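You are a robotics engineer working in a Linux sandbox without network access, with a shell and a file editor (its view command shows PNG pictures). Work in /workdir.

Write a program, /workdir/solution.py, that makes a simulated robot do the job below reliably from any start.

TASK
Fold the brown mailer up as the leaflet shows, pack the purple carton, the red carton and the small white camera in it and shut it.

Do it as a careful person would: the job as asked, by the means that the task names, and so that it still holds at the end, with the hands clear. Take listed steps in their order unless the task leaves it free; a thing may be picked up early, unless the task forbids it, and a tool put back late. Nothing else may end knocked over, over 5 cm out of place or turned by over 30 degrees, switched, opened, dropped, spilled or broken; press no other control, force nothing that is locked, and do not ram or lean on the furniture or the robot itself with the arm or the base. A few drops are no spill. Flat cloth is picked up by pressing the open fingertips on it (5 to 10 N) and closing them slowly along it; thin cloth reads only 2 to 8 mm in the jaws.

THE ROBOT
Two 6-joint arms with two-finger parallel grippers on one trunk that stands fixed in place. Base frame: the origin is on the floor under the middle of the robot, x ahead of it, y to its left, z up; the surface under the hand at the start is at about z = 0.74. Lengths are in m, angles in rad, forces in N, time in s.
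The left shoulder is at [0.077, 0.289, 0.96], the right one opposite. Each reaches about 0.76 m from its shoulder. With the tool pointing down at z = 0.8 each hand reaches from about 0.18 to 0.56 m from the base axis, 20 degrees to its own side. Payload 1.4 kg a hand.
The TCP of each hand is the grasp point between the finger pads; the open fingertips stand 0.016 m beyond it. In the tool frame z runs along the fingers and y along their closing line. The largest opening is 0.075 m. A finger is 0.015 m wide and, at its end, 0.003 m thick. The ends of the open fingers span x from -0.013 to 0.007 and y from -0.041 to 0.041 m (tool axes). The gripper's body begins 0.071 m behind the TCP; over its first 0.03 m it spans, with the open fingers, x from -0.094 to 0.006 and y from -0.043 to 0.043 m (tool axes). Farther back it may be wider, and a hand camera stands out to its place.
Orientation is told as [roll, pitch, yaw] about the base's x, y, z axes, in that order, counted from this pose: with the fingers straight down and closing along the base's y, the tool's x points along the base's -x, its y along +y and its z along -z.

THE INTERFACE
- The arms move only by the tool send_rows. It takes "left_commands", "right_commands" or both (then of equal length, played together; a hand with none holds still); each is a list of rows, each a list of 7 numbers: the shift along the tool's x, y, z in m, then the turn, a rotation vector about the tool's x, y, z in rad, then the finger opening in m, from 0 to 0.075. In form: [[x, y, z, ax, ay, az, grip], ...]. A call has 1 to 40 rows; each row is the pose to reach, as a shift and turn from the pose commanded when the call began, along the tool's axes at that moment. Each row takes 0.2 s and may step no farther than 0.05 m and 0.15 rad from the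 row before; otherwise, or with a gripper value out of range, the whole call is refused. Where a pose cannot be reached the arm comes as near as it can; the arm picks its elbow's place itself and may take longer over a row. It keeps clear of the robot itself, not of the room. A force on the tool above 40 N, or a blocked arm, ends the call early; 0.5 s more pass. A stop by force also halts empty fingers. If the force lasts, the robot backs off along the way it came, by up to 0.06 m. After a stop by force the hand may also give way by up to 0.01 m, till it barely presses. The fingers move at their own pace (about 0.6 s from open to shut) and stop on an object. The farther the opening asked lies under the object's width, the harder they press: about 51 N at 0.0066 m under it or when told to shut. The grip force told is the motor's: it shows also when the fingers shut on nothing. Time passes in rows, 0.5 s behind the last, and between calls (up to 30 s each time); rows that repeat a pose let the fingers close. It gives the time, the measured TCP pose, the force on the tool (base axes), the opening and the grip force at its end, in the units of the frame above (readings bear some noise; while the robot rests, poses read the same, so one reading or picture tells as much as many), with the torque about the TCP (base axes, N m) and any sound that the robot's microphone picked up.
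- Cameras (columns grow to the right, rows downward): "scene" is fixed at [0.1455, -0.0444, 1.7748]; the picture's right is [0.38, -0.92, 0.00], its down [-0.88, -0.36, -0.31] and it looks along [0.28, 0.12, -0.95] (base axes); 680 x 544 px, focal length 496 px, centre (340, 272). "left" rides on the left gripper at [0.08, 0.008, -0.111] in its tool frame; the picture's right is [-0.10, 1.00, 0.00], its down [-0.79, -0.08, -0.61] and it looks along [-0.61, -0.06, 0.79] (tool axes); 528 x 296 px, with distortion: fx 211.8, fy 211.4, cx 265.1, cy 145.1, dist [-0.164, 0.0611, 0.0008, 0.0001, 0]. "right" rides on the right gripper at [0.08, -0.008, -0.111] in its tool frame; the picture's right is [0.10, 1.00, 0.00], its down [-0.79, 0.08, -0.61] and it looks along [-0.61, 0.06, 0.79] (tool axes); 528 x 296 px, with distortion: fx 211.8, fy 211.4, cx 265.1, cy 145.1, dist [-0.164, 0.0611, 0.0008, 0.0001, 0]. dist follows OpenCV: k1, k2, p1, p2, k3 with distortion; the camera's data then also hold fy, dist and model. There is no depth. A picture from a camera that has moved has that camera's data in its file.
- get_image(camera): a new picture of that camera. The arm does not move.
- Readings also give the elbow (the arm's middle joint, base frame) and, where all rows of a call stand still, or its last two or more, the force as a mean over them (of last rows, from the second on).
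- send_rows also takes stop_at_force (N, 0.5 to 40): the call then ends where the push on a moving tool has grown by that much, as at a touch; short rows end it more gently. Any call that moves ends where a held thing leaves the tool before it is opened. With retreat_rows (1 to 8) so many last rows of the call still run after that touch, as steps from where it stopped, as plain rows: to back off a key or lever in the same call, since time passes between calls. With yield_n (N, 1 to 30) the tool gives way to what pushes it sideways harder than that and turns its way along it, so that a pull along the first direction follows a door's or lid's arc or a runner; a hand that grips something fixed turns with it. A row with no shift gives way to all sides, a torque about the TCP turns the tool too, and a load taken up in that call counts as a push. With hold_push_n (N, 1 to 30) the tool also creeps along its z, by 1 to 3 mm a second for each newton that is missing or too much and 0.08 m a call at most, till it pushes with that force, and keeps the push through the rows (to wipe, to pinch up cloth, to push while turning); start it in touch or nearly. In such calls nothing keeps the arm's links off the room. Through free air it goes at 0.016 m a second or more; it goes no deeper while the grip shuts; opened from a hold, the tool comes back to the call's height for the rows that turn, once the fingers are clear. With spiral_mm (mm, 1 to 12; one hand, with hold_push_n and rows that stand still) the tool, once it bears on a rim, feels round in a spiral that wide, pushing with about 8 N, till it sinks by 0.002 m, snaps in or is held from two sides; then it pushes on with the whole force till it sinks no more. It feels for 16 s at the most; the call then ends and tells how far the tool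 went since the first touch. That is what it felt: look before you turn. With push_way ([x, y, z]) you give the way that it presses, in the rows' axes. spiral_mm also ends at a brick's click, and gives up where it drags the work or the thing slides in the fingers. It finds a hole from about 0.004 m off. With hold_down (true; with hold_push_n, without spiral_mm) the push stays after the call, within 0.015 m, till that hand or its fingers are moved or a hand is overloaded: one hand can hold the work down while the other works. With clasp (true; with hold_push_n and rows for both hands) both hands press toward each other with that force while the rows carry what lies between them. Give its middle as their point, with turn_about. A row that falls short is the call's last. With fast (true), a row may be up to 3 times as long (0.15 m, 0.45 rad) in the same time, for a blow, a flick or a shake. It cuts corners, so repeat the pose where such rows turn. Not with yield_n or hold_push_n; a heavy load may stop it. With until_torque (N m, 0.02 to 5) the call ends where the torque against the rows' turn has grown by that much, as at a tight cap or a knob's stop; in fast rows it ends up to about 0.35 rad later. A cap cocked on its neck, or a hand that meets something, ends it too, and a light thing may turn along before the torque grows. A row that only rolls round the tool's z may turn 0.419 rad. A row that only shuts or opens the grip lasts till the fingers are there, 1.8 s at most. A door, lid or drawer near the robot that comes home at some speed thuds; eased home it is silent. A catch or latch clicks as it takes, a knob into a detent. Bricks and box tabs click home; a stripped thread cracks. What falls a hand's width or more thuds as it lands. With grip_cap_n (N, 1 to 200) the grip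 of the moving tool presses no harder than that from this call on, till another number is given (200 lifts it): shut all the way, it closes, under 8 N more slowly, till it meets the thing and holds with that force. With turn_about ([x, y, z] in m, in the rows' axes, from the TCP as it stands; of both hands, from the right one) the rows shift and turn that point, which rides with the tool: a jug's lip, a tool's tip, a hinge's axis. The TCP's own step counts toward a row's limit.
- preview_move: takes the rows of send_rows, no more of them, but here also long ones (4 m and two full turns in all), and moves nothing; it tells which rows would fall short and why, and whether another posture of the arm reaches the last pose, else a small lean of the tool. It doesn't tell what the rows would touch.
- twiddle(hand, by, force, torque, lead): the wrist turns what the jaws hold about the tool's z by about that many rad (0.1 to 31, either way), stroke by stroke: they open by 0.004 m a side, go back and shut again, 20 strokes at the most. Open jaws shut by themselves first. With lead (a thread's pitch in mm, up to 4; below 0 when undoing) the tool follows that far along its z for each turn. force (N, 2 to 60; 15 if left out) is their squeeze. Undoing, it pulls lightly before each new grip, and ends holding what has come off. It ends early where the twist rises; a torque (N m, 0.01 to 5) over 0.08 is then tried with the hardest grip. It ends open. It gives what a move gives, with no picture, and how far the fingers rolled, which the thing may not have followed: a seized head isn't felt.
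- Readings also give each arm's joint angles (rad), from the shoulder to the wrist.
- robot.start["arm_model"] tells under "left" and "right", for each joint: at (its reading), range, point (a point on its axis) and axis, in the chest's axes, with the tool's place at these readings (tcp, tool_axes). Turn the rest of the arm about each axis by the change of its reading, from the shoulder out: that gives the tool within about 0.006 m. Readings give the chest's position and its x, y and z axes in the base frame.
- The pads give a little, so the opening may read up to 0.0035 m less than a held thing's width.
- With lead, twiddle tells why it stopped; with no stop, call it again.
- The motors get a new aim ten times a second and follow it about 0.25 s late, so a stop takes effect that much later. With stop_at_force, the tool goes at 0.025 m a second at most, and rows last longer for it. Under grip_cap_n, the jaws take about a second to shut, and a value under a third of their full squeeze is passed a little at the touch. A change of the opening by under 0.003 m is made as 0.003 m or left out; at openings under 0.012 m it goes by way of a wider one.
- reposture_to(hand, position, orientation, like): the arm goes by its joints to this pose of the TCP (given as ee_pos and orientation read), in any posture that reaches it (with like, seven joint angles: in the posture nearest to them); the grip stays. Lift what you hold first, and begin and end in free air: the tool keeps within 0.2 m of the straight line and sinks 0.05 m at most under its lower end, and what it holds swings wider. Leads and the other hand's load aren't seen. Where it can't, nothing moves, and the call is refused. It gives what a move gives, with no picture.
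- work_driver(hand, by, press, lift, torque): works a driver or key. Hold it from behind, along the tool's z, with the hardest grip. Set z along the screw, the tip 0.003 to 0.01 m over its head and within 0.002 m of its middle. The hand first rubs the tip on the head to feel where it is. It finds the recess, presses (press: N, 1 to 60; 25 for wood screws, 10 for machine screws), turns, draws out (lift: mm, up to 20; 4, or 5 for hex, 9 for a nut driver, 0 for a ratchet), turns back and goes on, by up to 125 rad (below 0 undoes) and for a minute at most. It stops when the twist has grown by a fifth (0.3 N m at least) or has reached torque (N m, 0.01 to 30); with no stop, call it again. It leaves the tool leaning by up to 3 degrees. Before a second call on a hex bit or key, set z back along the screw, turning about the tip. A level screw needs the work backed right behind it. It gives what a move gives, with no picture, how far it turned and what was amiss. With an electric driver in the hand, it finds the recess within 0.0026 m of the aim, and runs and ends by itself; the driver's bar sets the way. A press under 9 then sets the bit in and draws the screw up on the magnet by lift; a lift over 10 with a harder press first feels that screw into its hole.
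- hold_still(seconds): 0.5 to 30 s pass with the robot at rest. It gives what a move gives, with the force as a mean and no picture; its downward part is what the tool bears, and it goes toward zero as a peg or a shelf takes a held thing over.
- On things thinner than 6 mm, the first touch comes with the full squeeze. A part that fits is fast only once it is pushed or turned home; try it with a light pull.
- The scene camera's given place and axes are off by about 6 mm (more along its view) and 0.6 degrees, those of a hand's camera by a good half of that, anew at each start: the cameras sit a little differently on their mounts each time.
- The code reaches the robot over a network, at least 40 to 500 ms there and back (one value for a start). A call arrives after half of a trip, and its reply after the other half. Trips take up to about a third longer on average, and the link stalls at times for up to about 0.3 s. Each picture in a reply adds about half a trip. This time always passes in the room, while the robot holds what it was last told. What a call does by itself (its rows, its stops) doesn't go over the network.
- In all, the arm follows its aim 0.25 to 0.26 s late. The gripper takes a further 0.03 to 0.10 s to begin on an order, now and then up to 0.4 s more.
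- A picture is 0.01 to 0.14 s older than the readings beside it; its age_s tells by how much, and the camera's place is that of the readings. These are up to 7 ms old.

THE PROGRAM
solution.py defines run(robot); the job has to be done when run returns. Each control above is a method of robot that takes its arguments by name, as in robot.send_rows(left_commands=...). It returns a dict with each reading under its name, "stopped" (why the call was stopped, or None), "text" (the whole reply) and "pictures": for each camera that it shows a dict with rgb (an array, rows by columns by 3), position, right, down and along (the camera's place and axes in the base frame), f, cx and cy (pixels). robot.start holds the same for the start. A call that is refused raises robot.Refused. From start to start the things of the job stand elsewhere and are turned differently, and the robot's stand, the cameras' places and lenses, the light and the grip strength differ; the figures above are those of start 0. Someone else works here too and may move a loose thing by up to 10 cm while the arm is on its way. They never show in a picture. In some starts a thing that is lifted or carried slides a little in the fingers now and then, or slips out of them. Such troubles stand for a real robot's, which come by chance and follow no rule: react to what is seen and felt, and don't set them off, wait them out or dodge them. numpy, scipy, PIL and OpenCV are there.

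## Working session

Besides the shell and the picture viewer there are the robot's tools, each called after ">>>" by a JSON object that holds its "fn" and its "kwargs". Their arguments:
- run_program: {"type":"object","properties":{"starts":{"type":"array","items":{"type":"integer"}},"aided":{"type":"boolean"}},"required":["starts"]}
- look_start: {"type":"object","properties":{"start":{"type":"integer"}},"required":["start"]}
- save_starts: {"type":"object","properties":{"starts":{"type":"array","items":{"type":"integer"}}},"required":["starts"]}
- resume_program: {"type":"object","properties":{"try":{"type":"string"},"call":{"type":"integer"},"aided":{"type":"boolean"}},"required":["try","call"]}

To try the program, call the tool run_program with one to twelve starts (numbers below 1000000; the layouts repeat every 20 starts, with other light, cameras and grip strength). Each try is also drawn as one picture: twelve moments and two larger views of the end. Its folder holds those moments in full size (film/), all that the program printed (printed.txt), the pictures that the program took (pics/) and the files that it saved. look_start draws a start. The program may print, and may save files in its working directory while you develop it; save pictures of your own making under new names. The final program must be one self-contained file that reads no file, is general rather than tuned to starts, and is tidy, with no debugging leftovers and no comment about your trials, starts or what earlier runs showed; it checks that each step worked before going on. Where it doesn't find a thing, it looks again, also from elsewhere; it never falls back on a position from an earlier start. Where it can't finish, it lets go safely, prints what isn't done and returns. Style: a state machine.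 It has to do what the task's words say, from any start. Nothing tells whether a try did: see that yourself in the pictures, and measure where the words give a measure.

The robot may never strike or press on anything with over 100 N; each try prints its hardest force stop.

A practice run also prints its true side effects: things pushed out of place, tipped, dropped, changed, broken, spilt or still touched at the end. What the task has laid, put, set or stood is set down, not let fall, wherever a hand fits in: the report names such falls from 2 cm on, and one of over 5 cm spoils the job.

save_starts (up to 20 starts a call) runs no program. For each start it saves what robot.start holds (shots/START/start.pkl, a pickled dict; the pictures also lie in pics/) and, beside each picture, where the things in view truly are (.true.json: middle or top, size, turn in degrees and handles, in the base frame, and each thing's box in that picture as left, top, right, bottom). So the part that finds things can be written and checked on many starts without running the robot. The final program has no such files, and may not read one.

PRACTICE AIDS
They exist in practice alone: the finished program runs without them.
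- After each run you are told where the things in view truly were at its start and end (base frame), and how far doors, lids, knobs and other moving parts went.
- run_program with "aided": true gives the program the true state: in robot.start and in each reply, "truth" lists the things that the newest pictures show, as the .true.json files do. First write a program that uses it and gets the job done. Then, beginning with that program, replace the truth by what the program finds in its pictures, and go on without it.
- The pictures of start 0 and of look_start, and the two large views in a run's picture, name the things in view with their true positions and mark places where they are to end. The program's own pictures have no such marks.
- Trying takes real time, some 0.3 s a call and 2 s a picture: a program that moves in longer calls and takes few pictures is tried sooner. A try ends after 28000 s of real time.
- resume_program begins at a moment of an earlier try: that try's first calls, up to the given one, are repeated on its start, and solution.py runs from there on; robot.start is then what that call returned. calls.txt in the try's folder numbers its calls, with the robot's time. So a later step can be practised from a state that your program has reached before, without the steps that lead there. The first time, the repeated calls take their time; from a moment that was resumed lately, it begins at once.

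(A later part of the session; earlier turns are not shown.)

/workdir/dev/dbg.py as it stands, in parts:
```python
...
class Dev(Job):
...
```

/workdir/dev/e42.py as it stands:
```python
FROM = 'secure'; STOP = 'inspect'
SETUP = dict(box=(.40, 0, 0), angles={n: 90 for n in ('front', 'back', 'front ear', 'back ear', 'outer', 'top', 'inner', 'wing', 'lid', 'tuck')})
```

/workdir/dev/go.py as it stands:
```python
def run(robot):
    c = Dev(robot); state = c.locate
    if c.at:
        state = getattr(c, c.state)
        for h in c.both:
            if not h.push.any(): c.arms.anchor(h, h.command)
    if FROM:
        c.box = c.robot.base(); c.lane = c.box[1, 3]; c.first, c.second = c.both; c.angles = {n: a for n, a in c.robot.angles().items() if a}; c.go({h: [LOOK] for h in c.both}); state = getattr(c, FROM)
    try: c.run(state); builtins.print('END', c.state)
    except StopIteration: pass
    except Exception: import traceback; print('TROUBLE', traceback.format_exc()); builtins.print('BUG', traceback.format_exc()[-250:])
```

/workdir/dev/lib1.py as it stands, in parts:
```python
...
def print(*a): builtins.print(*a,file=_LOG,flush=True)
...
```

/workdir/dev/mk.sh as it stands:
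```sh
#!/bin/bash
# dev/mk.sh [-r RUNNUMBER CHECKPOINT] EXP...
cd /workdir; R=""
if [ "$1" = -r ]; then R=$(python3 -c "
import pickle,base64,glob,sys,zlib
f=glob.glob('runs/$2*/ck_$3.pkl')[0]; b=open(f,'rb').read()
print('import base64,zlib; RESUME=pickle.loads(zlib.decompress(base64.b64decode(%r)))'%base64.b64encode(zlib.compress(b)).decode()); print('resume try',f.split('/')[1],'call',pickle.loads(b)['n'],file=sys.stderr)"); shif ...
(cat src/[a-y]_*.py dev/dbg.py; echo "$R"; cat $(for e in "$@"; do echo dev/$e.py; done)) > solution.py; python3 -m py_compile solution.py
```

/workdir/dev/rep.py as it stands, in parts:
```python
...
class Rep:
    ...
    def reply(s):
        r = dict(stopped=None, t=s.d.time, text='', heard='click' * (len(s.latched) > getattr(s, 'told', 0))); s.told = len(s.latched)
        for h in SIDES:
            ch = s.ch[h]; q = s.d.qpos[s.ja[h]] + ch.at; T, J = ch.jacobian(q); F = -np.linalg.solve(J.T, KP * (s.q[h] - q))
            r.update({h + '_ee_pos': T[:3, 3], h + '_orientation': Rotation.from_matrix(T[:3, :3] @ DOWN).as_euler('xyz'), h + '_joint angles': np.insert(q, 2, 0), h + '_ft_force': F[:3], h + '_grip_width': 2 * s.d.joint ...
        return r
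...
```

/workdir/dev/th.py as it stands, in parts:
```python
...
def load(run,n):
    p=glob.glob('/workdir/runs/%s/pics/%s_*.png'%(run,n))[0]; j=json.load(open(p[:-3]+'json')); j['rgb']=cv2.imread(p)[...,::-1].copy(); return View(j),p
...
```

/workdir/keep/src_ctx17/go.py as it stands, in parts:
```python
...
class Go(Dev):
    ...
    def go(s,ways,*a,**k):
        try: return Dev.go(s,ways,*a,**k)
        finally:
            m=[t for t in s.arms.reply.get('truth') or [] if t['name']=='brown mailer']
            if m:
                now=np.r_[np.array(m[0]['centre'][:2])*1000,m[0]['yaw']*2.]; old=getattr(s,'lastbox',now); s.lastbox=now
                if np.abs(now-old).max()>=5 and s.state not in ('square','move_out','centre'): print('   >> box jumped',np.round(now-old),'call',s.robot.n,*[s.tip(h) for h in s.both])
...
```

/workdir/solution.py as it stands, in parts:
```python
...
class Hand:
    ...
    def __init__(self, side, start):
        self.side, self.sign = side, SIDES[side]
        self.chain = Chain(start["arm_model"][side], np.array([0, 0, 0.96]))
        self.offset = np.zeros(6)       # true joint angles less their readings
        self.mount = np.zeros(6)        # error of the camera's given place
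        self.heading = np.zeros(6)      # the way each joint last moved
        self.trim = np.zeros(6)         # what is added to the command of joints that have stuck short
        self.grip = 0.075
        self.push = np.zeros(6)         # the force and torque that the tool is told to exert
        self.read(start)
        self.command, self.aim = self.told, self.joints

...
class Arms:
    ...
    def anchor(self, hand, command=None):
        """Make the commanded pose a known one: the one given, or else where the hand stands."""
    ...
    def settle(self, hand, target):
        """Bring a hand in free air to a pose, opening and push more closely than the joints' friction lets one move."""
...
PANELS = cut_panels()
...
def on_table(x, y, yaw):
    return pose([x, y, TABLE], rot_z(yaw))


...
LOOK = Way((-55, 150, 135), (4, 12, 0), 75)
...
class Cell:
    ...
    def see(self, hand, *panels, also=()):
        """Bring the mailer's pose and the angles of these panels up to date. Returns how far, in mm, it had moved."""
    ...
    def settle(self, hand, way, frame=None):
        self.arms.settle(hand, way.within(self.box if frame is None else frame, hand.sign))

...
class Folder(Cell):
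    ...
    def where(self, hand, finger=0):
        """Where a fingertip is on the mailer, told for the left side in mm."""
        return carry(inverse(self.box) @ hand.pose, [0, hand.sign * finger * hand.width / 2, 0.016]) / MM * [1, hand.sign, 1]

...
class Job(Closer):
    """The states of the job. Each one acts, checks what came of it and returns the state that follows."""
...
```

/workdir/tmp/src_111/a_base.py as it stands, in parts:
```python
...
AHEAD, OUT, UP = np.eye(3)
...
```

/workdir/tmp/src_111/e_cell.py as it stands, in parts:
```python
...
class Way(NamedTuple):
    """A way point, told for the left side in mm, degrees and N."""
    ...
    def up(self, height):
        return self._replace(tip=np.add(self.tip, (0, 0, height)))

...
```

```bash
cd /workdir; cat dev/go.py >> dev/e42.py; timeout 500 python3 dev/rep.py e42 0.0 0.04,x=0.44,yaw=-5 -0.04,x=0.36,yaw=5 2>&1 | cut -c1-260 | grep -v "^ *see"
```

```text
== 0.0
    run 0 l[-55 150 135] e[0 0 1] w75.0 F4      box 400 0 z-0 yaw -0 |  | 
-- secure_l     box 400 0 z-0 yaw -0 |  | 
    press_side 0 l[0 98 100] e[0 0 0] w4.0 F-1      box 399 0 z-0 yaw -0 |  | 
    press_side 0 l[0 98 75] e[-105 62 -0] w3.6 F24      box 262 72 z-1 yaw -18 | lid=89 | Ltip+/ltop:40 lFE/louter:5 lBE/louter:4 Ltip-/lid:3
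    press_side 0 l[0 98 110] e[0 0 -0] w4.0 F-3      box 313 46 z-0 yaw -40 | back=89 lid=91 | Ltip+/ltop:41 lBE/louter:3 Ltip-/lid:4 lBE/ltop:3
    press_side 0 l[-55 150 135] e[0 -0 -0] w75.0 F1      box 312 46 z-0 yaw -40 |  | 
-- secure_l-1     box 312 46 z-0 yaw -40 |  | 
    press_side 0 l[0 98 100] e[0 0 0] w4.0 F0      box 311 47 z-0 yaw -40 |  | 
    press_side 0 l[0 98 75] e[-125 -22 0] w2.1 F24      box 245 87 z-1 yaw -8 | lid=89 | lBE/ltop:6 Ltip+/ltop:49 Ltip-/lid:2 lBE/louter:5 lFE/louter:4 router/shelf:12 front/shelf:6
    press_side 0 l[0 98 110] e[-0 1 0] w4.0 F-4      box 295 61 z-0 yaw -31 |  | lFE/louter:3 lBE/louter:3 Ltip+/ltop:34 Ltip+/lid:3
    press_side 0 l[-55 150 135] e[0 -0 -0] w75.0 F1      box 295 61 z-0 yaw -31 |  | 
-- secure_l-2     box 295 61 z-0 yaw -31 |  | 
    press_side 0 l[0 98 100] e[-0 0 0] w4.0 F0      box 294 62 z-0 yaw -32 |  | 
    press_side 0 l[0 98 75] e[-119 -8 -0] w2.5 F23      box 234 100 z-1 yaw -1 | front=91 lid=89 tuck=90 | lFE/ltop:3 Ltip-/lid:3 Ltip+/ltop:45 lFE/louter:7 lBE/louter:5 router/shelf:13 front/shelf:10
    press_side 0 l[0 98 110] e[0 1 -0] w4.0 F-4      box 277 76 z-0 yaw -25 |  | lFE/louter:5 lBE/louter:4 Ltip+/ltop:42 front/shelf:3 Ltip-/lid:3
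    press_side 0 l[-55 150 135] e[0 -0 -0] w75.0 F0      box 276 76 z-0 yaw -25 |  | 
-- secure_l-3     box 276 76 z-0 yaw -25 |  | 
    press_side 0 l[0 98 100] e[-0 0 0] w4.0 F0      box 275 76 z-0 yaw -25 |  | 
    press_side 0 l[0 98 75] e[-100 7 -1] w2.8 F24      box 232 114 z-1 yaw -0 | front=91 lid=89 | Ltip-/lid:3 Ltip+/ltop:37 lBE/louter:5 lFE/louter:6 front/shelf:6 lBE/ltop:4 louter/shelf:3
    press_side 0 l[0 98 110] e[0 2 0] w4.0 F-4      box 265 92 z-0 yaw -21 |  | Ltip+/ltop:35 Ltip-/lid:2 lBE/louter:4 lFE/louter:3 Ltip+/lid:0
    press_side 0 l[-55 150 135] e[0 -0 -0] w75.0 F0      box 265 92 z-0 yaw -21 |  | 
-- secure_l-4     box 265 92 z-0 yaw -21 |  | 
    press_side 0 r[0 98 100] e[-0 0 0] w4.0 F-0      box 265 92 z-0 yaw -21 |  |  !Rtip+~shelf=10
    press_side 0 r[0 98 75] e[-0 1 -2] w4.0 F31      box 265 92 z-0 yaw -21 |  | router/shelf:3 Rtip+/rtop:20 Rtip-/rtop:9 Rtip-/lid:0
    press_side 0 r[0 98 110] e[0 -0 -0] w4.0 F-4      box 265 92 z-0 yaw -21 |  | Rtip-/lid:0 Rtip-/rtop:9 Rtip+/rtop:20
    press_side 0 r[-55 150 135] e[0 -0 -0] w75.0 F1      box 265 93 z-0 yaw -21 |  |  !Rtip+~shelf=7
-- inspect_l     box 265 93 z-0 yaw -21 |  | 
== 0.04,x=0.44,yaw=-5
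    run 0 l[-55 150 135] e[-0 0 0] w75.0 F-1      box 439 40 z-0 yaw -5 |  | 
-- secure_l     box 439 40 z-0 yaw -5 |  | 
    press_side 0 l[0 98 100] e[0 0 0] w4.0 F-2      box 439 40 z-0 yaw -5 |  | 
    press_side 0 l[0 98 75] e[-117 45 0] w3.2 F25      box 295 107 z-1 yaw -23 | lid=89 tuck=91 | Ltip+/ltop:44 lFE/louter:4 lBE/louter:5 lFE/ltop:3 Ltip-/lid:2
    press_side 0 l[0 98 110] e[1 2 0] w4.0 F-3      box 361 82 z-0 yaw -40 | back=89 lid=91 | Ltip+/ltop:44 lFE/louter:3 Ltip-/lid:5
    press_side 0 l[-55 150 135] e[0 -0 -0] w75.0 F1      box 361 83 z-0 yaw -40 |  | 
-- secure_l-1     box 361 83 z-0 yaw -40 |  | 
    press_side 0 l[0 98 100] e[-0 0 0] w4.0 F-0      box 360 84 z-0 yaw -40 |  | 
    press_side 0 l[0 98 75] e[-116 -14 -2] w2.7 F25      box 275 146 z-1 yaw -30 | lid=94[89..94] | Ltip+/ltop:57 Ltip-/lid:1 lFE/louter:5 lFE/ltop:5 lBE/louter:7 router/shelf:7 Ltip+/lid:47 base/tuck:10 lBE/ltop:9 rBE/rtop:9
    press_side 0 l[0 98 110] e[-1 2 0] w4.0 F-3      box 337 113 z-0 yaw -40 | lid=92 | base/tuck:11 Ltip+/lid:52 lBE/ltop:10 rBE/rtop:10 lFE/ltop:4 Ltip+/ltop:21
    press_side 0 l[-55 150 135] e[0 -0 -0] w75.0 F-3      box 336 113 z-0 yaw -40 |  | 
-- secure_l-2     box 336 113 z-0 yaw -40 |  | 
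    press_side 0 l[0 98 100] e[-0 0 0] w4.0 F4      box 336 114 z-0 yaw -41 |  | 
    press_side 0 l[0 98 75] e[-111 -20 -2] w2.7 F25      box 265 162 z-1 yaw -21 | lid=94[90..94] tuck=90 | lFE/ltop:6 Ltip+/ltop:47 lBE/ltop:11 lBE/louter:6 Ltip-/lid:2 lFE/louter:5 router/shelf:19 rFE/router:3 rBE/router:4 front/shelf:5 Ltip+/lid:52 base/tuc
    press_side 0 l[0 98 110] e[-1 2 0] w4.0 F-4      box 312 139 z-0 yaw -35 |  | base/tuck:9 Ltip+/lid:41 lBE/ltop:9 rBE/rtop:9
    press_side 0 l[-55 150 135] e[0 -0 0] w75.0 F-3      box 312 139 z-0 yaw -35 |  | 
-- secure_l-3     box 312 139 z-0 yaw -35 |  | 
    press_side 0 l[0 98 100] e[-0 0 0] w4.0 F4      box 311 140 z-0 yaw -35 |  | 
    press_side 0 l[0 98 75] e[-114 -32 -1] w2.4 F23      box 242 164 z-0 yaw -6 | front=90 lid=91 | lFE/ltop:4 lBE/louter:8 Ltip+/ltop:42 lFE/louter:10 Ltip-/lid:3 router/shelf:7 front/shelf:10 Ltip+/lid:4
    press_side 0 l[0 98 110] e[-1 3 0] w4.0 F-4      box 294 152 z-0 yaw -23 |  | lFE/louter:3 Ltip+/lid:5 lBE/louter:3 Ltip+/ltop:32 front/shelf:5
    press_side 0 l[-55 150 135] e[0 -0 -0] w75.0 F-4      box 293 152 z-0 yaw -23 |  | 
-- secure_l-4     box 293 152 z-0 yaw -23 |  | 
    press_side 0 l[0 98 100] e[1 0 1] w4.0 F1      box 293 152 z-0 yaw -24 |  | 
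    press_side 0 l[0 98 75] e[-104 -15 -0] w2.6 F23      box 232 171 z-0 yaw -0 | front=91 lid=89 tuck=90 | Ltip+/ltop:37 Ltip-/lid:2 lBE/louter:4 lFE/louter:5 front/shelf:6
    press_side 0 l[0 98 110] e[-0 2 0] w4.0 F-4      box 276 162 z-0 yaw -21 |  | lBE/louter:5 Ltip+/ltop:43 lFE/louter:3 front/shelf:3 Ltip-/lid:3
    press_side 0 l[-55 150 135] e[-0 -0 -0] w75.0 F-1      box 276 162 z-0 yaw -21 |  | 
-- secure_l-5     box 276 162 z-0 yaw -21 |  | 
    press_side 0 l[0 98 100] e[-0 0 0] w4.0 F1      box 275 162 z-0 yaw -21 |  | 
    press_side 0 l[0 98 75] e[-85 -6 -2] w3.0 F25      box 233 181 z-1 yaw -0 | front=91 | Ltip+/ltop:43 Ltip-/lid:5 lBE/louter:5 front/shelf:6 lFE/louter:5 lBE/ltop:3 router/shelf:13
    press_side 0 l[0 98 110] e[-0 2 0] w4.0 F-4      box 263 177 z-0 yaw -17 |  | lBE/louter:3 Ltip+/ltop:30 lFE/louter:5 Ltip+/lid:3 front/shelf:3
    press_side 0 l[-55 150 135] e[-0 -0 -0] w75.0 F-4      box 262 177 z-0 yaw -17 |  | 
-- secure_l-6     box 262 177 z-0 yaw -17 |  | 
    press_side 0 r[0 98 100] e[-0 -0 0] w4.0 F-1      box 261 177 z-0 yaw -17 |  |  !Rtip+~shelf=9
    press_side 0 r[0 98 75] e[2 1 -2] w3.9 F31      box 261 177 z-0 yaw -17 |  | Rtip+/rtop:26 Rtip-/rtop:10 !Rcam~shelf=3
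    press_side 0 r[0 98 110] e[2 0 0] w4.0 F-3      box 261 177 z-0 yaw -17 |  | Rtip-/rtop:9 Rtip+/rtop:19
    press_side 0 r[-55 150 135] e[0 -0 -0] w75.0 F1      box 261 177 z-0 yaw -17 |  |  !Rtip+~shelf=9
-- inspect_l     box 261 177 z-0 yaw -17 |  | 
== -0.04,x=0.36,yaw=5
    run 0 l[-55 150 135] e[0 0 0] w75.0 F4      box 360 -40 z-0 yaw 5 |  | 
-- secure_l     box 360 -40 z-0 yaw 5 |  | 
    press_side 0 l[0 98 100] e[0 0 0] w4.0 F-1      box 359 -40 z-0 yaw 5 |  | 
    press_side 0 l[0 98 75] e[-90 79 -0] w3.6 F24      box 243 34 z-1 yaw -5 |  | lFE/louter:4 lBE/louter:3 Ltip+/ltop:40 Ltip-/lid:3 lFE/ltop:4
    press_side 0 l[0 98 110] e[-1 -0 -0] w4.0 F-3      box 274 6 z-0 yaw -24 | back=88 lid=94[89..94] tuck=87 | Ltip+/ltop:38 lBE/louter:3 lFE/louter:3 front/shelf:4 Ltip-/lid:2 base/tuck:5 Ltip+/lid:39 lBE/ltop:9 rBE/rtop:10
    press_side 0 l[-55 150 135] e[0 -0 -0] w75.0 F1      box 273 6 z-0 yaw -24 |  | 
-- secure_l-1     box 273 6 z-0 yaw -24 |  | 
    press_side 0 l[0 98 100] e[-0 0 0] w4.0 F-0      box 272 7 z-0 yaw -24 |  | 
    press_side 0 l[0 98 75] e[-100 23 -1] w3.0 F25      box 232 58 z-0 yaw 0 | front=91 lid=90 tuck=90 ltop=91 | Ltip+/ltop:51 lBE/ltop:7 front/shelf:9 router/shelf:9 lBE/louter:5 lFE/louter:9 Ltip-/lid:2
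    press_side 0 l[0 98 110] e[-0 -1 -0] w4.0 F-4      box 259 36 z-0 yaw -15 | front=90 lid=94[90..94] tuck=87 | lFE/louter:8 Ltip-/lid:2 lBE/louter:4 Ltip+/ltop:41 Ltip+/lid:34 base/tuck:7 lBE/ltop:7 rBE/rtop:7
    press_side 0 l[-55 150 135] e[0 -0 -0] w75.0 F1      box 259 36 z-0 yaw -15 |  | 
-- secure_l-2     box 259 36 z-0 yaw -15 |  | 
    press_side 0 l[0 98 100] e[-0 0 0] w4.0 F-0      box 258 37 z-0 yaw -16 |  | 
    press_side 0 l[0 98 75] e[-71 34 -2] w3.5 F27      box 232 84 z-1 yaw -0 | front=91 lid=91 ltop=92 | front/shelf:9 lBE/ltop:3 Ltip+/ltop:48 lBE/louter:6 Ltip-/lid:4 lFE/louter:9 louter/shelf:4 router/shelf:9
    press_side 0 l[0 98 110] e[1 1 -0] w4.0 F-4      box 247 70 z-0 yaw -8 | lid=94 tuck=87 ltop=90 | lFE/louter:3 lBE/louter:3 Ltip+/ltop:37 Ltip+/lid:25 base/tuck:6 lBE/ltop:7 rBE/rtop:3
    press_side 0 l[-55 150 135] e[-0 -0 -0] w75.0 F0      box 247 71 z-0 yaw -8 |  | 
-- secure_l-3     box 247 71 z-0 yaw -8 |  | 
    press_side 0 l[0 98 100] e[-0 0 0] w4.0 F0      box 247 71 z-0 yaw -8 |  | 
    press_side 0 l[0 98 75] e[-38 31 -5] w4.0 F26      box 232 115 z-1 yaw -0 | lid=93 tuck=87 ltop=90 linner=90 | front/shelf:9 Ltip+/ltop:58 lBE/louter:7 lFE/louter:9 louter/shelf:21 Ltip-/lid:2
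    press_side 0 l[0 98 110] e[1 2 -0] w4.0 F-4      box 238 103 z-0 yaw -3 | tuck=90 | base/tuck:15 Ltip+/lid:55 lBE/ltop:5 rBE/rtop:5
    press_side 0 l[-55 150 135] e[0 -0 -0] w75.0 F0      box 238 103 z-0 yaw -3 |  | 
-- secure_l-4     box 238 103 z-0 yaw -3 |  | 
    press_side 0 l[0 98 100] e[0 -0 0] w4.0 F1      box 238 103 z-0 yaw -3 |  | 
    press_side 0 l[0 98 75] e[-22 29 -3] w4.2 F28      box 233 138 z-1 yaw -0 | lid=92 tuck=88 ltop=92 | front/shelf:10 Ltip+/ltop:66 Ltip-/lid:2 lBE/louter:10 louter/shelf:15 lBE/linner:3 lFE/louter:10 lFE/linner:3 Ltip+/lid:2
    press_side 0 l[0 98 110] e[1 2 -0] w4.0 F-5      box 233 131 z-0 yaw -0 | lid=94 ltop=90 | lBE/louter:6 Ltip+/ltop:34 front/shelf:4 Ltip-/lid:1 Ltip+/lid:19 base/tuck:5 lBE/ltop:3 rBE/rtop:3
    press_side 0 l[-55 150 135] e[0 -0 -0] w75.0 F1      box 233 131 z-0 yaw -0 |  | 
-- secure_l-5     box 233 131 z-0 yaw -0 |  | 
    press_side 0 l[0 98 100] e[-0 0 0] w4.0 F1      box 233 131 z-0 yaw -0 |  | 
    press_side 0 l[0 98 75] e[-1 10 -3] w3.6 F30      box 232 142 z-1 yaw 0 | lid=92 | front/shelf:4 Ltip+/ltop:58 lBE/ltop:4 Ltip-/lid:4 Ltip-/ltop:35 router/shelf:27 louter/tray:53 louter/shelf:20
    press_side 0 l[0 98 110] e[1 2 -0] w4.0 F-5      box 232 141 z-0 yaw -0 |  | Ltip+/ltop:19 Ltip-/ltop:25 lBE/ltop:3 Ltip-/lid:4 louter/tray:11
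    press_side 0 l[-55 150 135] e[0 -0 -0] w75.0 F1      box 233 141 z-0 yaw -0 |  |  !Ltip+~shelf=11
-- secure_l-6     box 233 141 z-0 yaw -0 |  | 
    press_side 0 l[0 98 100] e[-0 0 0] w4.0 F1      box 233 141 z-0 yaw -0 |  | 
    press_side 0 l[0 98 75] e[39 -1 -3] w3.4 F25      box 253 134 z-1 yaw -13 | front=90 lid=89 tuck=90 | front/shelf:4 Ltip+/ltop:41 louter/tray:23 lBE/ltop:7 Ltip-/ltop:37 louter/shelf:19
    press_side 0 l[0 98 110] e[1 3 -0] w4.0 F-5      box 233 139 z-0 yaw -0 |  | lBE/ltop:6 Ltip-/ltop:35
    press_side 0 l[-55 150 135] e[0 -0 -0] w75.0 F1      box 233 139 z-0 yaw -0 |  |  !Ltip+~shelf=11
-- secure_l-7     box 233 139 z-0 yaw -0 |  | 
    press_side 0 r[0 98 100] e[-0 -0 0] w4.0 F-1      box 234 139 z-0 yaw -0 |  |  !Ltip+~shelf=11
    press_side 0 r[0 98 75] e[-0 0 -2] w4.0 F31      box 234 139 z-0 yaw -0 |  | Rtip-/lid:2 Rtip+/rtop:22 Rtip-/rtop:6 !Ltip+~shelf=11
    press_side 0 r[0 98 110] e[-0 -0 -0] w4.0 F-4      box 234 139 z-0 yaw -0 |  | Rtip-/lid:0 Rtip-/rtop:6 Rtip+/rtop:22 !Ltip+~shelf=11
    press_side 0 r[-55 150 135] e[0 0 -0] w75.0 F1      box 234 139 z-0 yaw -0 |  |  !Ltip+~shelf=11 !Rtip+~shelf=12
-- inspect_l     box 234 139 z-0 yaw -0 |  | 
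```

```bash
cd /workdir; cat > dev/e43.py <<'EOF'
FROM = 'secure'; STOP = 'inspect'; A = 45; N = 0; Y = 0; P = 26; U = 0; B = 0
SETUP = dict(box=(.40, 0, 0), angles={n: 90 for n in ('front', 'back', 'front ear', 'back ear', 'outer', 'top', 'inner', 'wing', 'lid', 'tuck')}, mu=.3)
def press_side(self, hand):
    top = Way((U, 97.5, 75), (A, N, Y), 3); H = self.both if B else [hand]
    self.go({h: [top.up(25), top.up(9)] for h in H}, grip_cap_n=200)
    self.go({h: [top, top._replace(push=-P * UP)] for h in H}, 0.04, rest=8)
    self.go({h: [top, top.up(35)] for h in H}, 0.08)
    raise StopIteration
Dev.press_side = press_side
EOF
cat dev/go.py >> dev/e43.py;  timeout 550 python3 dev/rep.py e43 A=20 A=30 A=40 A=50 A=60 A=40,N=15 A=40,N=-10 A=0,N=45 A=30,N=30,Y=-45 A=30,B=1 A=40,B=1 A=50,B=1 A=0,B=1 A=15,B=1 2>&1 | cut -c1-200 | grep -E "==|75\] e|TROUBLE|STOP"
```

```text
== A=20
    press_side 0 l[0 98 75] e[5 -3 -1] w3.2 F30      box 339 18 z-1 yaw -39 |  | lFE/louter:3 Ltip+/ltop:79 lFE/ltop:5 Ltip-/lid:3 lBE/linner:3 lBE/ltop:6 Ltip-/ltop:26
== A=30
    press_side 0 l[0 98 75] e[9 -5 -0] w3.1 F27      box 355 7 z-0 yaw -30 |  | Ltip+/ltop:72 lFE/ltop:3 Ltip-/lid:3 lBE/ltop:4 Ltip-/ltop:16 !Lcam~shelf=3
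== A=40
    press_side 0 l[0 98 75] e[3 5 0] w3.2 F17      box 309 64 z-1 yaw -66 |  | Ltip+/ltop:16 Ltip-/lid:1 Ltip-/ltop:4 !Lcam~shelf=3
== A=50
    press_side 0 l[0 98 75] e[3 4 2] w3.4 F13      box 322 40 z-0 yaw -51 |  | Ltip+/ltop:11 Ltip-/lid:0 Ltip-/ltop:3 !Lcam~shelf=3
== A=60
    press_side 0 l[0 98 75] e[2 3 2] w3.3 F13      box 329 31 z-1 yaw -43 |  | Ltip+/ltop:14 Ltip-/lid:3 Ltip-/ltop:3 !Lcam~shelf=11
== A=40,N=15
    press_side 0 l[0 98 75] e[5 1 2] w2.7 F14      box 311 56 z-1 yaw -64 |  | Ltip+/ltop:20 lFE/ltop:3 Ltip-/lid:2 lBE/ltop:3 !Lcam~shelf=3
== A=40,N=-10
    press_side 0 l[0 98 75] e[-3 10 -2] w2.4 F20      box 301 79 z-1 yaw -72 | lid=93 tuck=87 | Ltip+/ltop:27 lFE/ltop:3 Ltip-/lid:9 lBE/linner:3 lFE/linner:3 Ltip-/ltop:13 !Lcam~shelf=5
== A=0,N=45
    press_side 0 l[0 98 75] e[-23 5 -1] w0.2 F32      box 329 19 z-1 yaw -26 | lid=88 | lFE/louter:7 lBE/louter:9 Ltip+/ltop:60 lFE/ltop:7 lBE/ltop:5 Ltip-/lid:2
== A=30,N=30,Y=-45
    press_side 0 l[0 98 75] e[-6 -2 0] w2.9 F30      box 340 13 z-1 yaw -29 |  | lFE/louter:3 lBE/louter:4 Ltip+/ltop:65 Ltip-/ltop:31 lFE/ltop:5 lBE/ltop:5 !Lcam~shelf=3
== A=30,B=1
    press_side 0 l[0 98 75] e[-73 1 -1] w2.8 F49      box 321 1 z-0 yaw -0 |  | Ltip+/ltop:60 Rtip-/rtop:5 Rtip+/rtop:60 Ltip-/ltop:1 !Lcam~shelf=3 !Rcam~shelf=3
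== A=40,B=1
    press_side 0 l[0 98 75] e[-10 -1 1] w3.1 F24      box 384 1 z-0 yaw -0 |  | Ltip+/ltop:33 Rtip-/rtop:1 Rtip+/rtop:32 Ltip-/lid:1 Rtip-/lid:1 !Lcam~shelf=3 !Rcam~shelf=3
== A=50,B=1
    press_side 0 l[0 98 75] e[-0 -1 2] w3.1 F16      box 395 1 z-0 yaw 0 |  | Ltip+/ltop:17 Rtip+/rtop:18 Ltip-/lid:1 Rtip-/lid:0 !Lcam~shelf=3 !Rcam~shelf=4
== A=0,B=1
    press_side 0 l[0 98 75] e[-46 4 -1] w3.1 F31      box 352 2 z-0 yaw 1 |  | Ltip+/ltop:22 Ltip-/ltop:20 Rtip-/rtop:31 Rtip+/rtop:21
== A=15,B=1
    press_side 0 l[0 98 75] e[-87 8 -2] w3.4 F37      box 314 7 z-0 yaw 2 |  | Ltip+/ltop:39 Rtip-/rtop:45 Rtip+/rtop:31 rBE/rinner:3 Ltip-/ltop:9 lBE/linner:3
```

```bash
cd /workdir; echo "STOP='hold_flat'" > dev/e44.py; dev/mk.sh e44 go
```

```text
(no output)
```

>>> {"fn": "run_program", "kwargs": {"starts": [3003], "aided": true}}

```text
start 3003: the program ran to its end; ended at 33 s after 39 calls; force stops 0; side effects: none; picture: runs/113_start3003/film.png
truly, at the start (base frame, m): brown mailer middle [0.386, 0.123, 0.741], turned -92.0 degrees; purple carton middle [0.508, -0.096, 0.748], turned -94.0 degrees; brown mailer inside top [0.39, 0.123, 0.743], turned -92.0 degrees; red carton middle [0.643, -0.092, 0.748], turned -97.0 degrees; small white camera middle [0.534, 0.343, 0.754], turned -89.0 degrees; brown mailer left front ear middle [0.295, 0.254, 0.741], turned to -0.0 degrees (shut 90.0, open 0.0); brown mailer right inner wall middle [0.378, -0.093, 0.741], turned to 0.0 degrees (shut 90.0, open 0.0); brown mailer right wall top middle [0.38, -0.055, 0.741], turned to 0.0 degrees (shut 90.0, open 0.0); brown mailer left outer wall middle [0.391, 0.262, 0.741], turned to 0.0 degrees (shut 90.0, open 0.0); brown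 mailer right outer wall middle [0.381, -0.016, 0.741], turned to 0.0 degrees (shut 90.0, open 0.0); brown mailer right front ear middle [0.286, -0.001, 0.741], turned to -0.0 degrees (shut 90.0, open 0.0); brown mailer left wall top middle [0.392, 0.301, 0.741], turned to 0.0 degrees (shut 90.0, open 0.0); brown mailer front wall middle [0.289, 0.126, 0.741], turned to 0.0 degrees (shut 90.0, open 0.0); folded red t-shirt middle [0.353, -0.258, 0.771], turned -89.0 degrees; brown mailer left inner wall middle [0.394, 0.339, 0.741], turned to 0.0 degrees (shut 90.0, open 0.0); travel bottle middle [0.495, -0.17, 0.782], turned -115.0 degrees
truly, at the end (base frame, m): brown mailer middle [0.402, 0.12, 0.742], turned -90.0 degrees; purple carton middle [0.508, -0.096, 0.748], turned -94.0 degrees; brown mailer inside top [0.406, 0.12, 0.743], turned -90.0 degrees; red carton middle [0.643, -0.092, 0.748], turned -97.0 degrees; small white camera middle [0.534, 0.343, 0.754], turned -89.0 degrees; brown mailer right outer wall middle [0.402, -0.019, 0.741], turned to -0.0 degrees (shut 90.0, open 0.0); brown mailer left front ear middle [0.307, 0.248, 0.742], turned to 0.0 degrees (shut 90.0, open 0.0); brown mailer left outer wall middle [0.403, 0.259, 0.742], turned to -0.0 degrees (shut 90.0, open 0.0); brown mailer left wall top middle [0.403, 0.298, 0.742], turned to 0.1 degrees (shut 90.0, open 0.0); brown mailer right front ear middle [0.306, -0.007, 0.742], turned to 0.0 degrees (shut 90.0, open 0.0); brown mailer right wall top middle [0.402, -0.058, 0.742], turned to 0.2 degrees (shut 90.0, open 0.0); brown mailer left inner wall middle [0.403, 0.336, 0.742], turned to 0.0 degrees (shut 90.0, open 0.0); brown mailer right inner wall middle [0.402, -0.096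, 0.742], turned to 0.0 degrees (shut 90.0, open 0.0); brown mailer right back ear middle [0.498, -0.008, 0.742], turned to 0.0 degrees (shut 90.0, open 0.0); brown mailer left back ear middle [0.498, 0.247, 0.742], turned to 0.0 degrees (shut 90.0, open 0.0); brown mailer front wall middle [0.306, 0.12, 0.742], turned to 0.0 degrees (shut 90.0, open 0.0)
truly, parts that move: brown mailer left front ear turns from 90 (shut) to 0 (open) degrees: -0 at the start, -0 to -0 on the way, 0 at the end; brown mailer right inner wall turns from 90 (shut) to 0 (open) degrees: 0 at the start, 0 to 0 on the way, 0 at the end; brown mailer right wall top turns from 90 (shut) to 0 (open) degrees: 0 at the start, 0 to 0.2 on the way, 0.2 at the end; brown mailer left outer wall turns from 90 (shut) to 0 (open) degrees: 0 at the start, 0 to 0 on the way, -0 at the end; brown mailer right outer wall turns from 90 (shut) to 0 (open) degrees: 0 at the start, 0 to 0 on the way, -0 at the end; brown mailer right front ear turns from 90 (shut) to 0 (open) degrees: -0 at the start, -0 to -0 on the way, 0 at the end; brown mailer left wall top turns from 90 (shut) to 0 (open) degrees: 0 at the start, 0 to 0.1 on the way, 0.1 at the end; brown mailer front wall turns from 90 (shut) to 0 (open) degrees: 0 at the start, 0 to 0 on the way, 0 at the end
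```

```bash
cd /workdir; python3 - <<'EOF'
import pickle, numpy as np
c = pickle.load(open('runs/113_start3003/ck_hold_flat_l.pkl','rb'))
open('dev/cal3003.py','w').write('CAL = %r\nMODEL = %r\n' % ({h: (c[h]['offset'].tolist(), c[h]['mount'].tolist()) for h in ('left','right')}, c['start']['arm_model']) + '''
def begin(robot):
    robot.start = dict(robot.start, arm_model=MODEL)
    c = Job(robot)
    for h in c.both:
        h.offset, h.mount = map(np.array, CAL[h.side]); c.arms.anchor(h)
    c.box = on_table(.405, 0, 0); c.lane = 0.1
    c.angles = {n: 90 for n in PANELS if n != 'base'}; c.waiting = []; c.locked = set(c.both)
    return c
def state(c, cams=('scene',)):
    T = {}
    for cam in cams:
        for t in c.arms.robot.get_image(camera=cam).get('truth') or []: T[t['name'].replace('brown mailer ', '')] = t
    for t in c.arms.reply.get('truth') or []: T.setdefault(t['name'].replace('brown mailer ', ''), t)
    return ' '.join('%s=%.1f' % (k, T[k]['now']) for k in ('left wall top', 'left inner wall', 'right wall top', 'lid') if k in T) + (' lid at %s' % T['lid']['centre'] if 'lid' in T else '')
''')
print(c['left']['offset'], c['right']['offset'])
EOF
cat > dev/e45.py <<'EOF'
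def run(robot):
    c = begin(robot); print(state(c))
    for h in c.both:
        c.see(h); print('box', c.box[:2, 3].round(3))
        top = Way((0, 97.5, 75), (12, 0, 0), 3)
        c.go({h: [top._replace(tip=(-20, 120, 125)), top.up(25)]}, grip_cap_n=200); c.settle(h, top.up(9)); c.go({h: [top]}, 0.04)
        for f in (6, 12, 18, 24, 28):
            c.go({h: [top._replace(push=-f * UP)]}, 0.04, rest=4); e = c.where(h) - top.tip
            print(h.side, f, e.round(1), h.force, c.arms.reply.get('heard'), state(c))
            if np.linalg.norm(e[:2]) > 15: break
        c.go({h: [top, top.up(35)]}, 0.08); c.go({h: [LOOK]}); print(state(c))
EOF
cat src/*.py dev/cal3003.py dev/e45.py > solution.py; python3 -m py_compile solution.py; head -c 300 dev/cal3003.py | head -2 | cut -c1-200; grep -c array dev/cal3003.py
```

```text
[ 0.02562168 -0.01275114  0.01113274  0.00304663  0.02785669  0.0019826 ] [-0.00659109  0.00364897 -0.00120179  0.04677992  0.02937256  0.01119285]
CAL = {'left': ([0.02562168079157029, -0.012751138960925938, 0.011132743575087027, 0.003046625930630672, 0.02785669196269227, 0.001982604316094582], [-0.0020944899251120874, 0.0010164397718706183, -0.
1
```

>>> {"fn": "resume_program", "kwargs": {"try": "111_start3003", "call": 520, "aided": true}}

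```text
start 3003: the program ran to its end; ended at 881 s after 41 calls; force stops 0; side effects: none; picture: runs/114_start3003/film.png
truly, at the start (base frame, m): brown mailer middle [0.386, 0.123, 0.741], turned -92.0 degrees; purple carton middle [0.508, -0.096, 0.748], turned -94.0 degrees; brown mailer inside top [0.39, 0.123, 0.743], turned -92.0 degrees; red carton middle [0.643, -0.092, 0.748], turned -97.0 degrees; small white camera middle [0.534, 0.343, 0.754], turned -89.0 degrees; brown mailer left front ear middle [0.295, 0.254, 0.741], turned to -0.0 degrees (shut 90.0, open 0.0); brown mailer right inner wall middle [0.378, -0.093, 0.741], turned to 0.0 degrees (shut 90.0, open 0.0); brown mailer right wall top middle [0.38, -0.055, 0.741], turned to 0.0 degrees (shut 90.0, open 0.0); brown mailer left outer wall middle [0.391, 0.262, 0.741], turned to 0.0 degrees (shut 90.0, open 0.0); brown mailer right outer wall middle [0.381, -0.016, 0.741], turned to 0.0 degrees (shut 90.0, open 0.0); brown mailer right front ear middle [0.286, -0.001, 0.741], turned to -0.0 degrees (shut 90.0, open 0.0); brown mailer left wall top middle [0.392, 0.301, 0.741], turned to 0.0 degrees (shut 90.0, open 0.0); brown mailer front wall middle [0.289, 0.126, 0.741], turned to 0.0 degrees (shut 90.0, open 0.0); folded red t-shirt middle [0.353, -0.258, 0.771], turned -89.0 degrees; brown mailer left inner wall middle [0.394, 0.339, 0.741], turned to 0.0 degrees (shut 90.0, open 0.0); travel bottle middle [0.495, -0.17, 0.782], turned -115.0 degrees
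truly, at the end (base frame, m): brown mailer right wall top middle [0.405, -0.099, 0.813], turned to 90.0 degrees (shut 90.0, open 0.0); brown mailer left wall top middle [0.408, 0.101, 0.813], turned to 85.0 degrees (shut 90.0, open 0.0); brown mailer left front ear middle [0.374, 0.101, 0.776], turned to 89.6 degrees (shut 90.0, open 0.0); brown mailer right front ear middle [0.37, -0.099, 0.776], turned to 89.8 degrees (shut 90.0, open 0.0); brown mailer right outer wall middle [0.405, -0.103, 0.777], turned to 89.6 degrees (shut 90.0, open 0.0); brown mailer left outer wall middle [0.408, 0.104, 0.777], turned to 89.6 degrees (shut 90.0, open 0.0); brown mailer right lid wing middle [0.406, -0.09, 0.784], turned to 91.6 degrees (shut 90.0, open 0.0); brown mailer left lid wing middle [0.409, 0.092, 0.784], turned to 92.7 degrees (shut 90.0, open 0.0); brown mailer left inner wall middle [0.408, 0.097, 0.778], turned to 94.4 degrees (shut 90.0, open 0.0); brown mailer right inner wall middle [0.405, -0.096, 0.778], turned to 89.4 degrees (shut 90.0, open 0.0); folded red t-shirt middle [0.353, -0.258, 0.771], turned -89.0 degrees; folded yellow t-shirt middle [0.351, -0.255, 0.75], turned -91.0 degrees; brown mailer lid middle [0.407, 0.001, 0.81], turned to 91.1 degrees (shut 90.0, open 0.0); travel bottle middle [0.495, -0.17, 0.782], turned -115.0 degrees; brown mailer front wall middle [0.344, 0.002, 0.777], turned to 89.4 degrees (shut 90.0, open 0.0); brown mailer tuck flap middle [0.347, 0.002, 0.776], turned to 88.6 degrees (shut 90.0, open 0.0)
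truly, parts that move: brown mailer left front ear turns from 90 (shut) to 0 (open) degrees: -0 at the start, -0 to 90 on the way, 89.6 at the end; brown mailer right inner wall turns from 90 (shut) to 0 (open) degrees: 0 at the start, 0 to 107.5 on the way, 89.4 at the end; brown mailer right wall top turns from 90 (shut) to 0 (open) degrees: 0 at the start, 0 to 98 on the way, 90 at the end; brown mailer left outer wall turns from 90 (shut) to 0 (open) degrees: 0 at the start, 0 to 90.3 on the way, 89.6 at the end; brown mailer right outer wall turns from 90 (shut) to 0 (open) degrees: 0 at the start, 0 to 90.4 on the way, 89.6 at the end; brown mailer right front ear turns from 90 (shut) to 0 (open) degrees: -0 at the start, -0 to 152.8 on the way, 89.8 at the end; brown mailer left wall top turns from 90 (shut) to 0 (open) degrees: 0 at the start, 0 to 87.5 on the way, 85 at the end; brown mailer front wall turns from 90 (shut) to 0 (open) degrees: 0 at the start, 0 to 91 on the way, 89.4 at the end
left wall top=75.4 left inner wall=103.8 right wall top=89.3
box [ 0.399 -0.004]
left 6 [-0.6  0.1  1.9] [-1.5 -0.4 10.2] None left wall top=75.5 left inner wall=103.8 right wall top=89.3 lid=91.2 lid at [0.407, 0.001, 0.81]
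left 12 [-1.6  0.6  0.7] [-0.9  0.1 16.7] None left wall top=75.5 left inner wall=103.8 right wall top=89.3 lid=91.2 lid at [0.407, 0.001, 0.81]
left 18 [-1.9  0.3 -0.3] [ 0.6 -0.1 22.3] None left wall top=78.5 left inner wall=101.8 right wall top=89.3 lid=91.2 lid at [0.407, 0.001, 0.81]
left 24 [-4.6  1.9 -4.3] [ 1.2 -1.5 27.6] None left wall top=82.9 left inner wall=97.4 right wall top=89.3 lid=91.2 lid at [0.407, 0.001, 0.81]
left 28 [-5.   2.  -7.1] [ 1.2 -1.1 30.5] None left wall top=85.9 left inner wall=94.4 right wall top=89.3 lid=91.1 lid at [0.407, 0.001, 0.81]
left wall top=85.0 left inner wall=94.4 right wall top=89.3
box [ 0.4   -0.005]
right 6 [-1.7  0.7 -0.3] [-0.5 -0.9  8.1] None left wall top=85.0 left inner wall=94.4 right wall top=89.3 lid=91.1 lid at [0.407, 0.001, 0.81]
right 12 [-2.3  0.1 -1.6] [-1.5 -1.3 15.1] None left wall top=85.0 left inner wall=94.4 right wall top=89.3 lid=91.1 lid at [0.407, 0.001, 0.81]
right 18 [-2.7 -0.1 -2.9] [ 2.   0.1 21.8] None left wall top=85.0 left inner wall=94.4 right wall top=89.3 lid=91.1 lid at [0.407, 0.001, 0.81]
right 24 [-4.7  2.2 -5.7] [-1.5 -0.3 25.7] None left wall top=85.0 left inner wall=94.4 right wall top=90.4 lid=91.1 lid at [0.407, 0.001, 0.81]
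right 28 [-5.9  2.9 -9.4] [ 1.3  0.2 28.4] None left wall top=85.0 left inner wall=94.4 right wall top=91.0 lid=91.1 lid at [0.407, 0.001, 0.81]
left wall top=85.0 left inner wall=94.4 right wall top=90.0 lid=91.1 lid at [0.407, 0.001, 0.81]
```

```bash
cd /workdir; cat > dev/e45.py <<'EOF'
def run(robot):
    c = begin(robot)
    for h, v, n in TRY:
        h = c.arms.hands[h]; c.see(h)
        top = Way((0, v, 75), (12, n, 0), 3)
        c.go({h: [top._replace(tip=(-20, 120, 125)), top.up(25)]}, grip_cap_n=200); c.settle(h, top.up(9))
        c.go({h: [top, top._replace(push=-26 * UP)]}, 0.04, rest=8); e = c.where(h) - top.tip
        print(h.side, v, n, e.round(1), h.force, c.arms.reply.get('heard'), state(c))
        c.go({h: [top, top.up(35)]}, 0.08); c.go({h: [LOOK]}); print('   ', state(c))
TRY = [('left', 97, -8), ('right', 97, -8), ('left', 93.5, -8), ('right', 93.5, -8), ('left', 101, -8), ('right', 101, -8), ('left', 90, -8)]
EOF
cat src/*.py dev/cal3003.py dev/e45.py > solution.py; python3 -m py_compile solution.py
```

```text
(no output)
```

>>> {"fn": "resume_program", "kwargs": {"try": "111_start3003", "call": 520, "aided": true}}

```text
start 3003: the program ran to its end; ended at 937 s after 74 calls; force stops 0; side effects: none; picture: runs/115_start3003/film.png
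truly, at the start (base frame, m): brown mailer middle [0.386, 0.123, 0.741], turned -92.0 degrees; purple carton middle [0.508, -0.096, 0.748], turned -94.0 degrees; brown mailer inside top [0.39, 0.123, 0.743], turned -92.0 degrees; red carton middle [0.643, -0.092, 0.748], turned -97.0 degrees; small white camera middle [0.534, 0.343, 0.754], turned -89.0 degrees; brown mailer left front ear middle [0.295, 0.254, 0.741], turned to -0.0 degrees (shut 90.0, open 0.0); brown mailer right inner wall middle [0.378, -0.093, 0.741], turned to 0.0 degrees (shut 90.0, open 0.0); brown mailer right wall top middle [0.38, -0.055, 0.741], turned to 0.0 degrees (shut 90.0, open 0.0); brown mailer left outer wall middle [0.391, 0.262, 0.741], turned to 0.0 degrees (shut 90.0, open 0.0); brown mailer right outer wall middle [0.381, -0.016, 0.741], turned to 0.0 degrees (shut 90.0, open 0.0); brown mailer right front ear middle [0.286, -0.001, 0.741], turned to -0.0 degrees (shut 90.0, open 0.0); brown mailer left wall top middle [0.392, 0.301, 0.741], turned to 0.0 degrees (shut 90.0, open 0.0); brown mailer front wall middle [0.289, 0.126, 0.741], turned to 0.0 degrees (shut 90.0, open 0.0); folded red t-shirt middle [0.353, -0.258, 0.771], turned -89.0 degrees; brown mailer left inner wall middle [0.394, 0.339, 0.741], turned to 0.0 degrees (shut 90.0, open 0.0); travel bottle middle [0.495, -0.17, 0.782], turned -115.0 degrees
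truly, at the end (base frame, m): brown mailer left wall top middle [0.408, 0.101, 0.812], turned to 93.7 degrees (shut 90.0, open 0.0); brown mailer right wall top middle [0.405, -0.099, 0.812], turned to 93.7 degrees (shut 90.0, open 0.0); brown mailer left front ear middle [0.374, 0.101, 0.776], turned to 89.6 degrees (shut 90.0, open 0.0); brown mailer right front ear middle [0.37, -0.099, 0.776], turned to 89.8 degrees (shut 90.0, open 0.0); brown mailer left outer wall middle [0.408, 0.104, 0.777], turned to 89.6 degrees (shut 90.0, open 0.0); brown mailer left lid wing middle [0.409, 0.092, 0.784], turned to 92.7 degrees (shut 90.0, open 0.0); brown mailer right outer wall middle [0.405, -0.103, 0.777], turned to 89.6 degrees (shut 90.0, open 0.0); brown mailer right lid wing middle [0.406, -0.09, 0.784], turned to 91.6 degrees (shut 90.0, open 0.0); brown mailer left inner wall middle [0.408, 0.097, 0.777], turned to 85.7 degrees (shut 90.0, open 0.0); brown mailer right inner wall middle [0.405, -0.096, 0.777], turned to 85.8 degrees (shut 90.0, open 0.0); folded red t-shirt middle [0.353, -0.258, 0.771], turned -89.0 degrees; folded yellow t-shirt middle [0.351, -0.255, 0.75], turned -91.0 degrees; brown mailer lid middle [0.407, 0.001, 0.81], turned to 91.2 degrees (shut 90.0, open 0.0); travel bottle middle [0.495, -0.17, 0.782], turned -115.0 degrees; brown mailer front wall middle [0.344, 0.002, 0.777], turned to 89.4 degrees (shut 90.0, open 0.0); brown mailer tuck flap middle [0.347, 0.002, 0.776], turned to 88.4 degrees (shut 90.0, open 0.0)
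truly, parts that move: brown mailer left front ear turns from 90 (shut) to 0 (open) degrees: -0 at the start, -0 to 89.6 on the way, 89.6 at the end; brown mailer right inner wall turns from 90 (shut) to 0 (open) degrees: 0 at the start, 0 to 90.1 on the way, 85.8 at the end; brown mailer right wall top turns from 90 (shut) to 0 (open) degrees: 0 at the start, 0 to 94.8 on the way, 93.7 at the end; brown mailer left outer wall turns from 90 (shut) to 0 (open) degrees: 0 at the start, 0 to 89.8 on the way, 89.6 at the end; brown mailer right outer wall turns from 90 (shut) to 0 (open) degrees: 0 at the start, 0 to 90.2 on the way, 89.6 at the end; brown mailer right front ear turns from 90 (shut) to 0 (open) degrees: -0 at the start, -0 to 89.8 on the way, 89.8 at the end; brown mailer left wall top turns from 90 (shut) to 0 (open) degrees: 0 at the start, 0 to 94.8 on the way, 93.7 at the end; brown mailer front wall turns from 90 (shut) to 0 (open) degrees: 0 at the start, 0 to 89.4 on the way, 89.4 at the end
left 97 -8 [-3.6  0.6 -7.1] [-0.8 -0.7 27.7] None left wall top=94.8 left inner wall=85.5 right wall top=89.3 lid=91.2 lid at [0.407, 0.001, 0.81]
    left wall top=93.8 left inner wall=85.6 right wall top=89.3 lid=91.2 lid at [0.407, 0.001, 0.81]
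right 97 -8 [-5.  -0.4 -7. ] [-0.4  0.2 28.4] None left wall top=93.8 left inner wall=85.6 right wall top=89.3 lid=91.2 lid at [0.407, 0.001, 0.81]
    left wall top=93.8 left inner wall=85.6 right wall top=89.3 lid=91.1 lid at [0.407, 0.001, 0.81]
left 93.5 -8 [-5.7  0.8 -8.6] [-0.3 -0.1 28.5] None left wall top=93.8 left inner wall=85.7 right wall top=89.3 lid=91.3 lid at [0.407, 0.001, 0.81]
    left wall top=93.8 left inner wall=85.7 right wall top=89.3 lid=91.2 lid at [0.407, 0.001, 0.81]
right 93.5 -8 [-5.   1.1 -6.5] [ 1.   1.2 28.6] None left wall top=93.8 left inner wall=85.7 right wall top=94.8 lid=91.2 lid at [0.407, 0.001, 0.81]
    left wall top=93.8 left inner wall=85.7 right wall top=94.8 lid=91.2 lid at [0.407, 0.001, 0.81]
left 101 -8 [-3.2 -0.  -6.6] [ 0.3  0.3 27.9] None left wall top=94.7 left inner wall=85.6 right wall top=93.7 lid=91.2 lid at [0.407, 0.001, 0.81]
    left wall top=93.7 left inner wall=85.7 right wall top=93.7 lid=91.2 lid at [0.407, 0.001, 0.81]
right 101 -8 [-5.2 -0.4 -6.6] [-0.7  1.2 29. ] None left wall top=93.7 left inner wall=85.7 right wall top=94.3 lid=91.1 lid at [0.407, 0.001, 0.81]
    left wall top=93.7 left inner wall=85.7 right wall top=93.7 lid=91.1 lid at [0.407, 0.001, 0.81]
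left 90 -8 [-5.6  0.6 -7.1] [ 1.  -1.  28.2] None left wall top=93.7 left inner wall=85.7 right wall top=93.7 lid=91.3 lid at [0.407, 0.001, 0.81]
    left wall top=93.7 left inner wall=85.7 right wall top=93.7 lid=91.2 lid at [0.407, 0.001, 0.81]
```

```bash
cd /workdir; cat > dev/e45.py <<'EOF'
def run(robot):
    c = begin(robot)
    for h, v, n in TRY:
        h = c.arms.hands[h]; c.see(h)
        top = Way((0, v, 75), (12, n, -80), 0)
        c.go({h: [top._replace(tip=(-20, 120, 125)), top.up(25)]}, grip_cap_n=200); c.settle(h, top.up(9))
        c.go({h: [top, top._replace(push=-26 * UP)]}, 0.04, rest=8); e = c.where(h) - top.tip; f = h.force
        c.go({h: [top, top.up(35)]}, 0.08); c.go({h: [LOOK]}); print(h.side, v, n, e.round(1), f, state(c, ('scene', h.side)))
TRY = [('left', v, -4) for v in (105, 102, 99, 96, 93)] + [('right', v, -4) for v in (90, 93, 96, 99)]
EOF
cat src/*.py dev/cal3003.py dev/e45.py > solution.py; python3 -m py_compile solution.py
```

```text
(no output)
```

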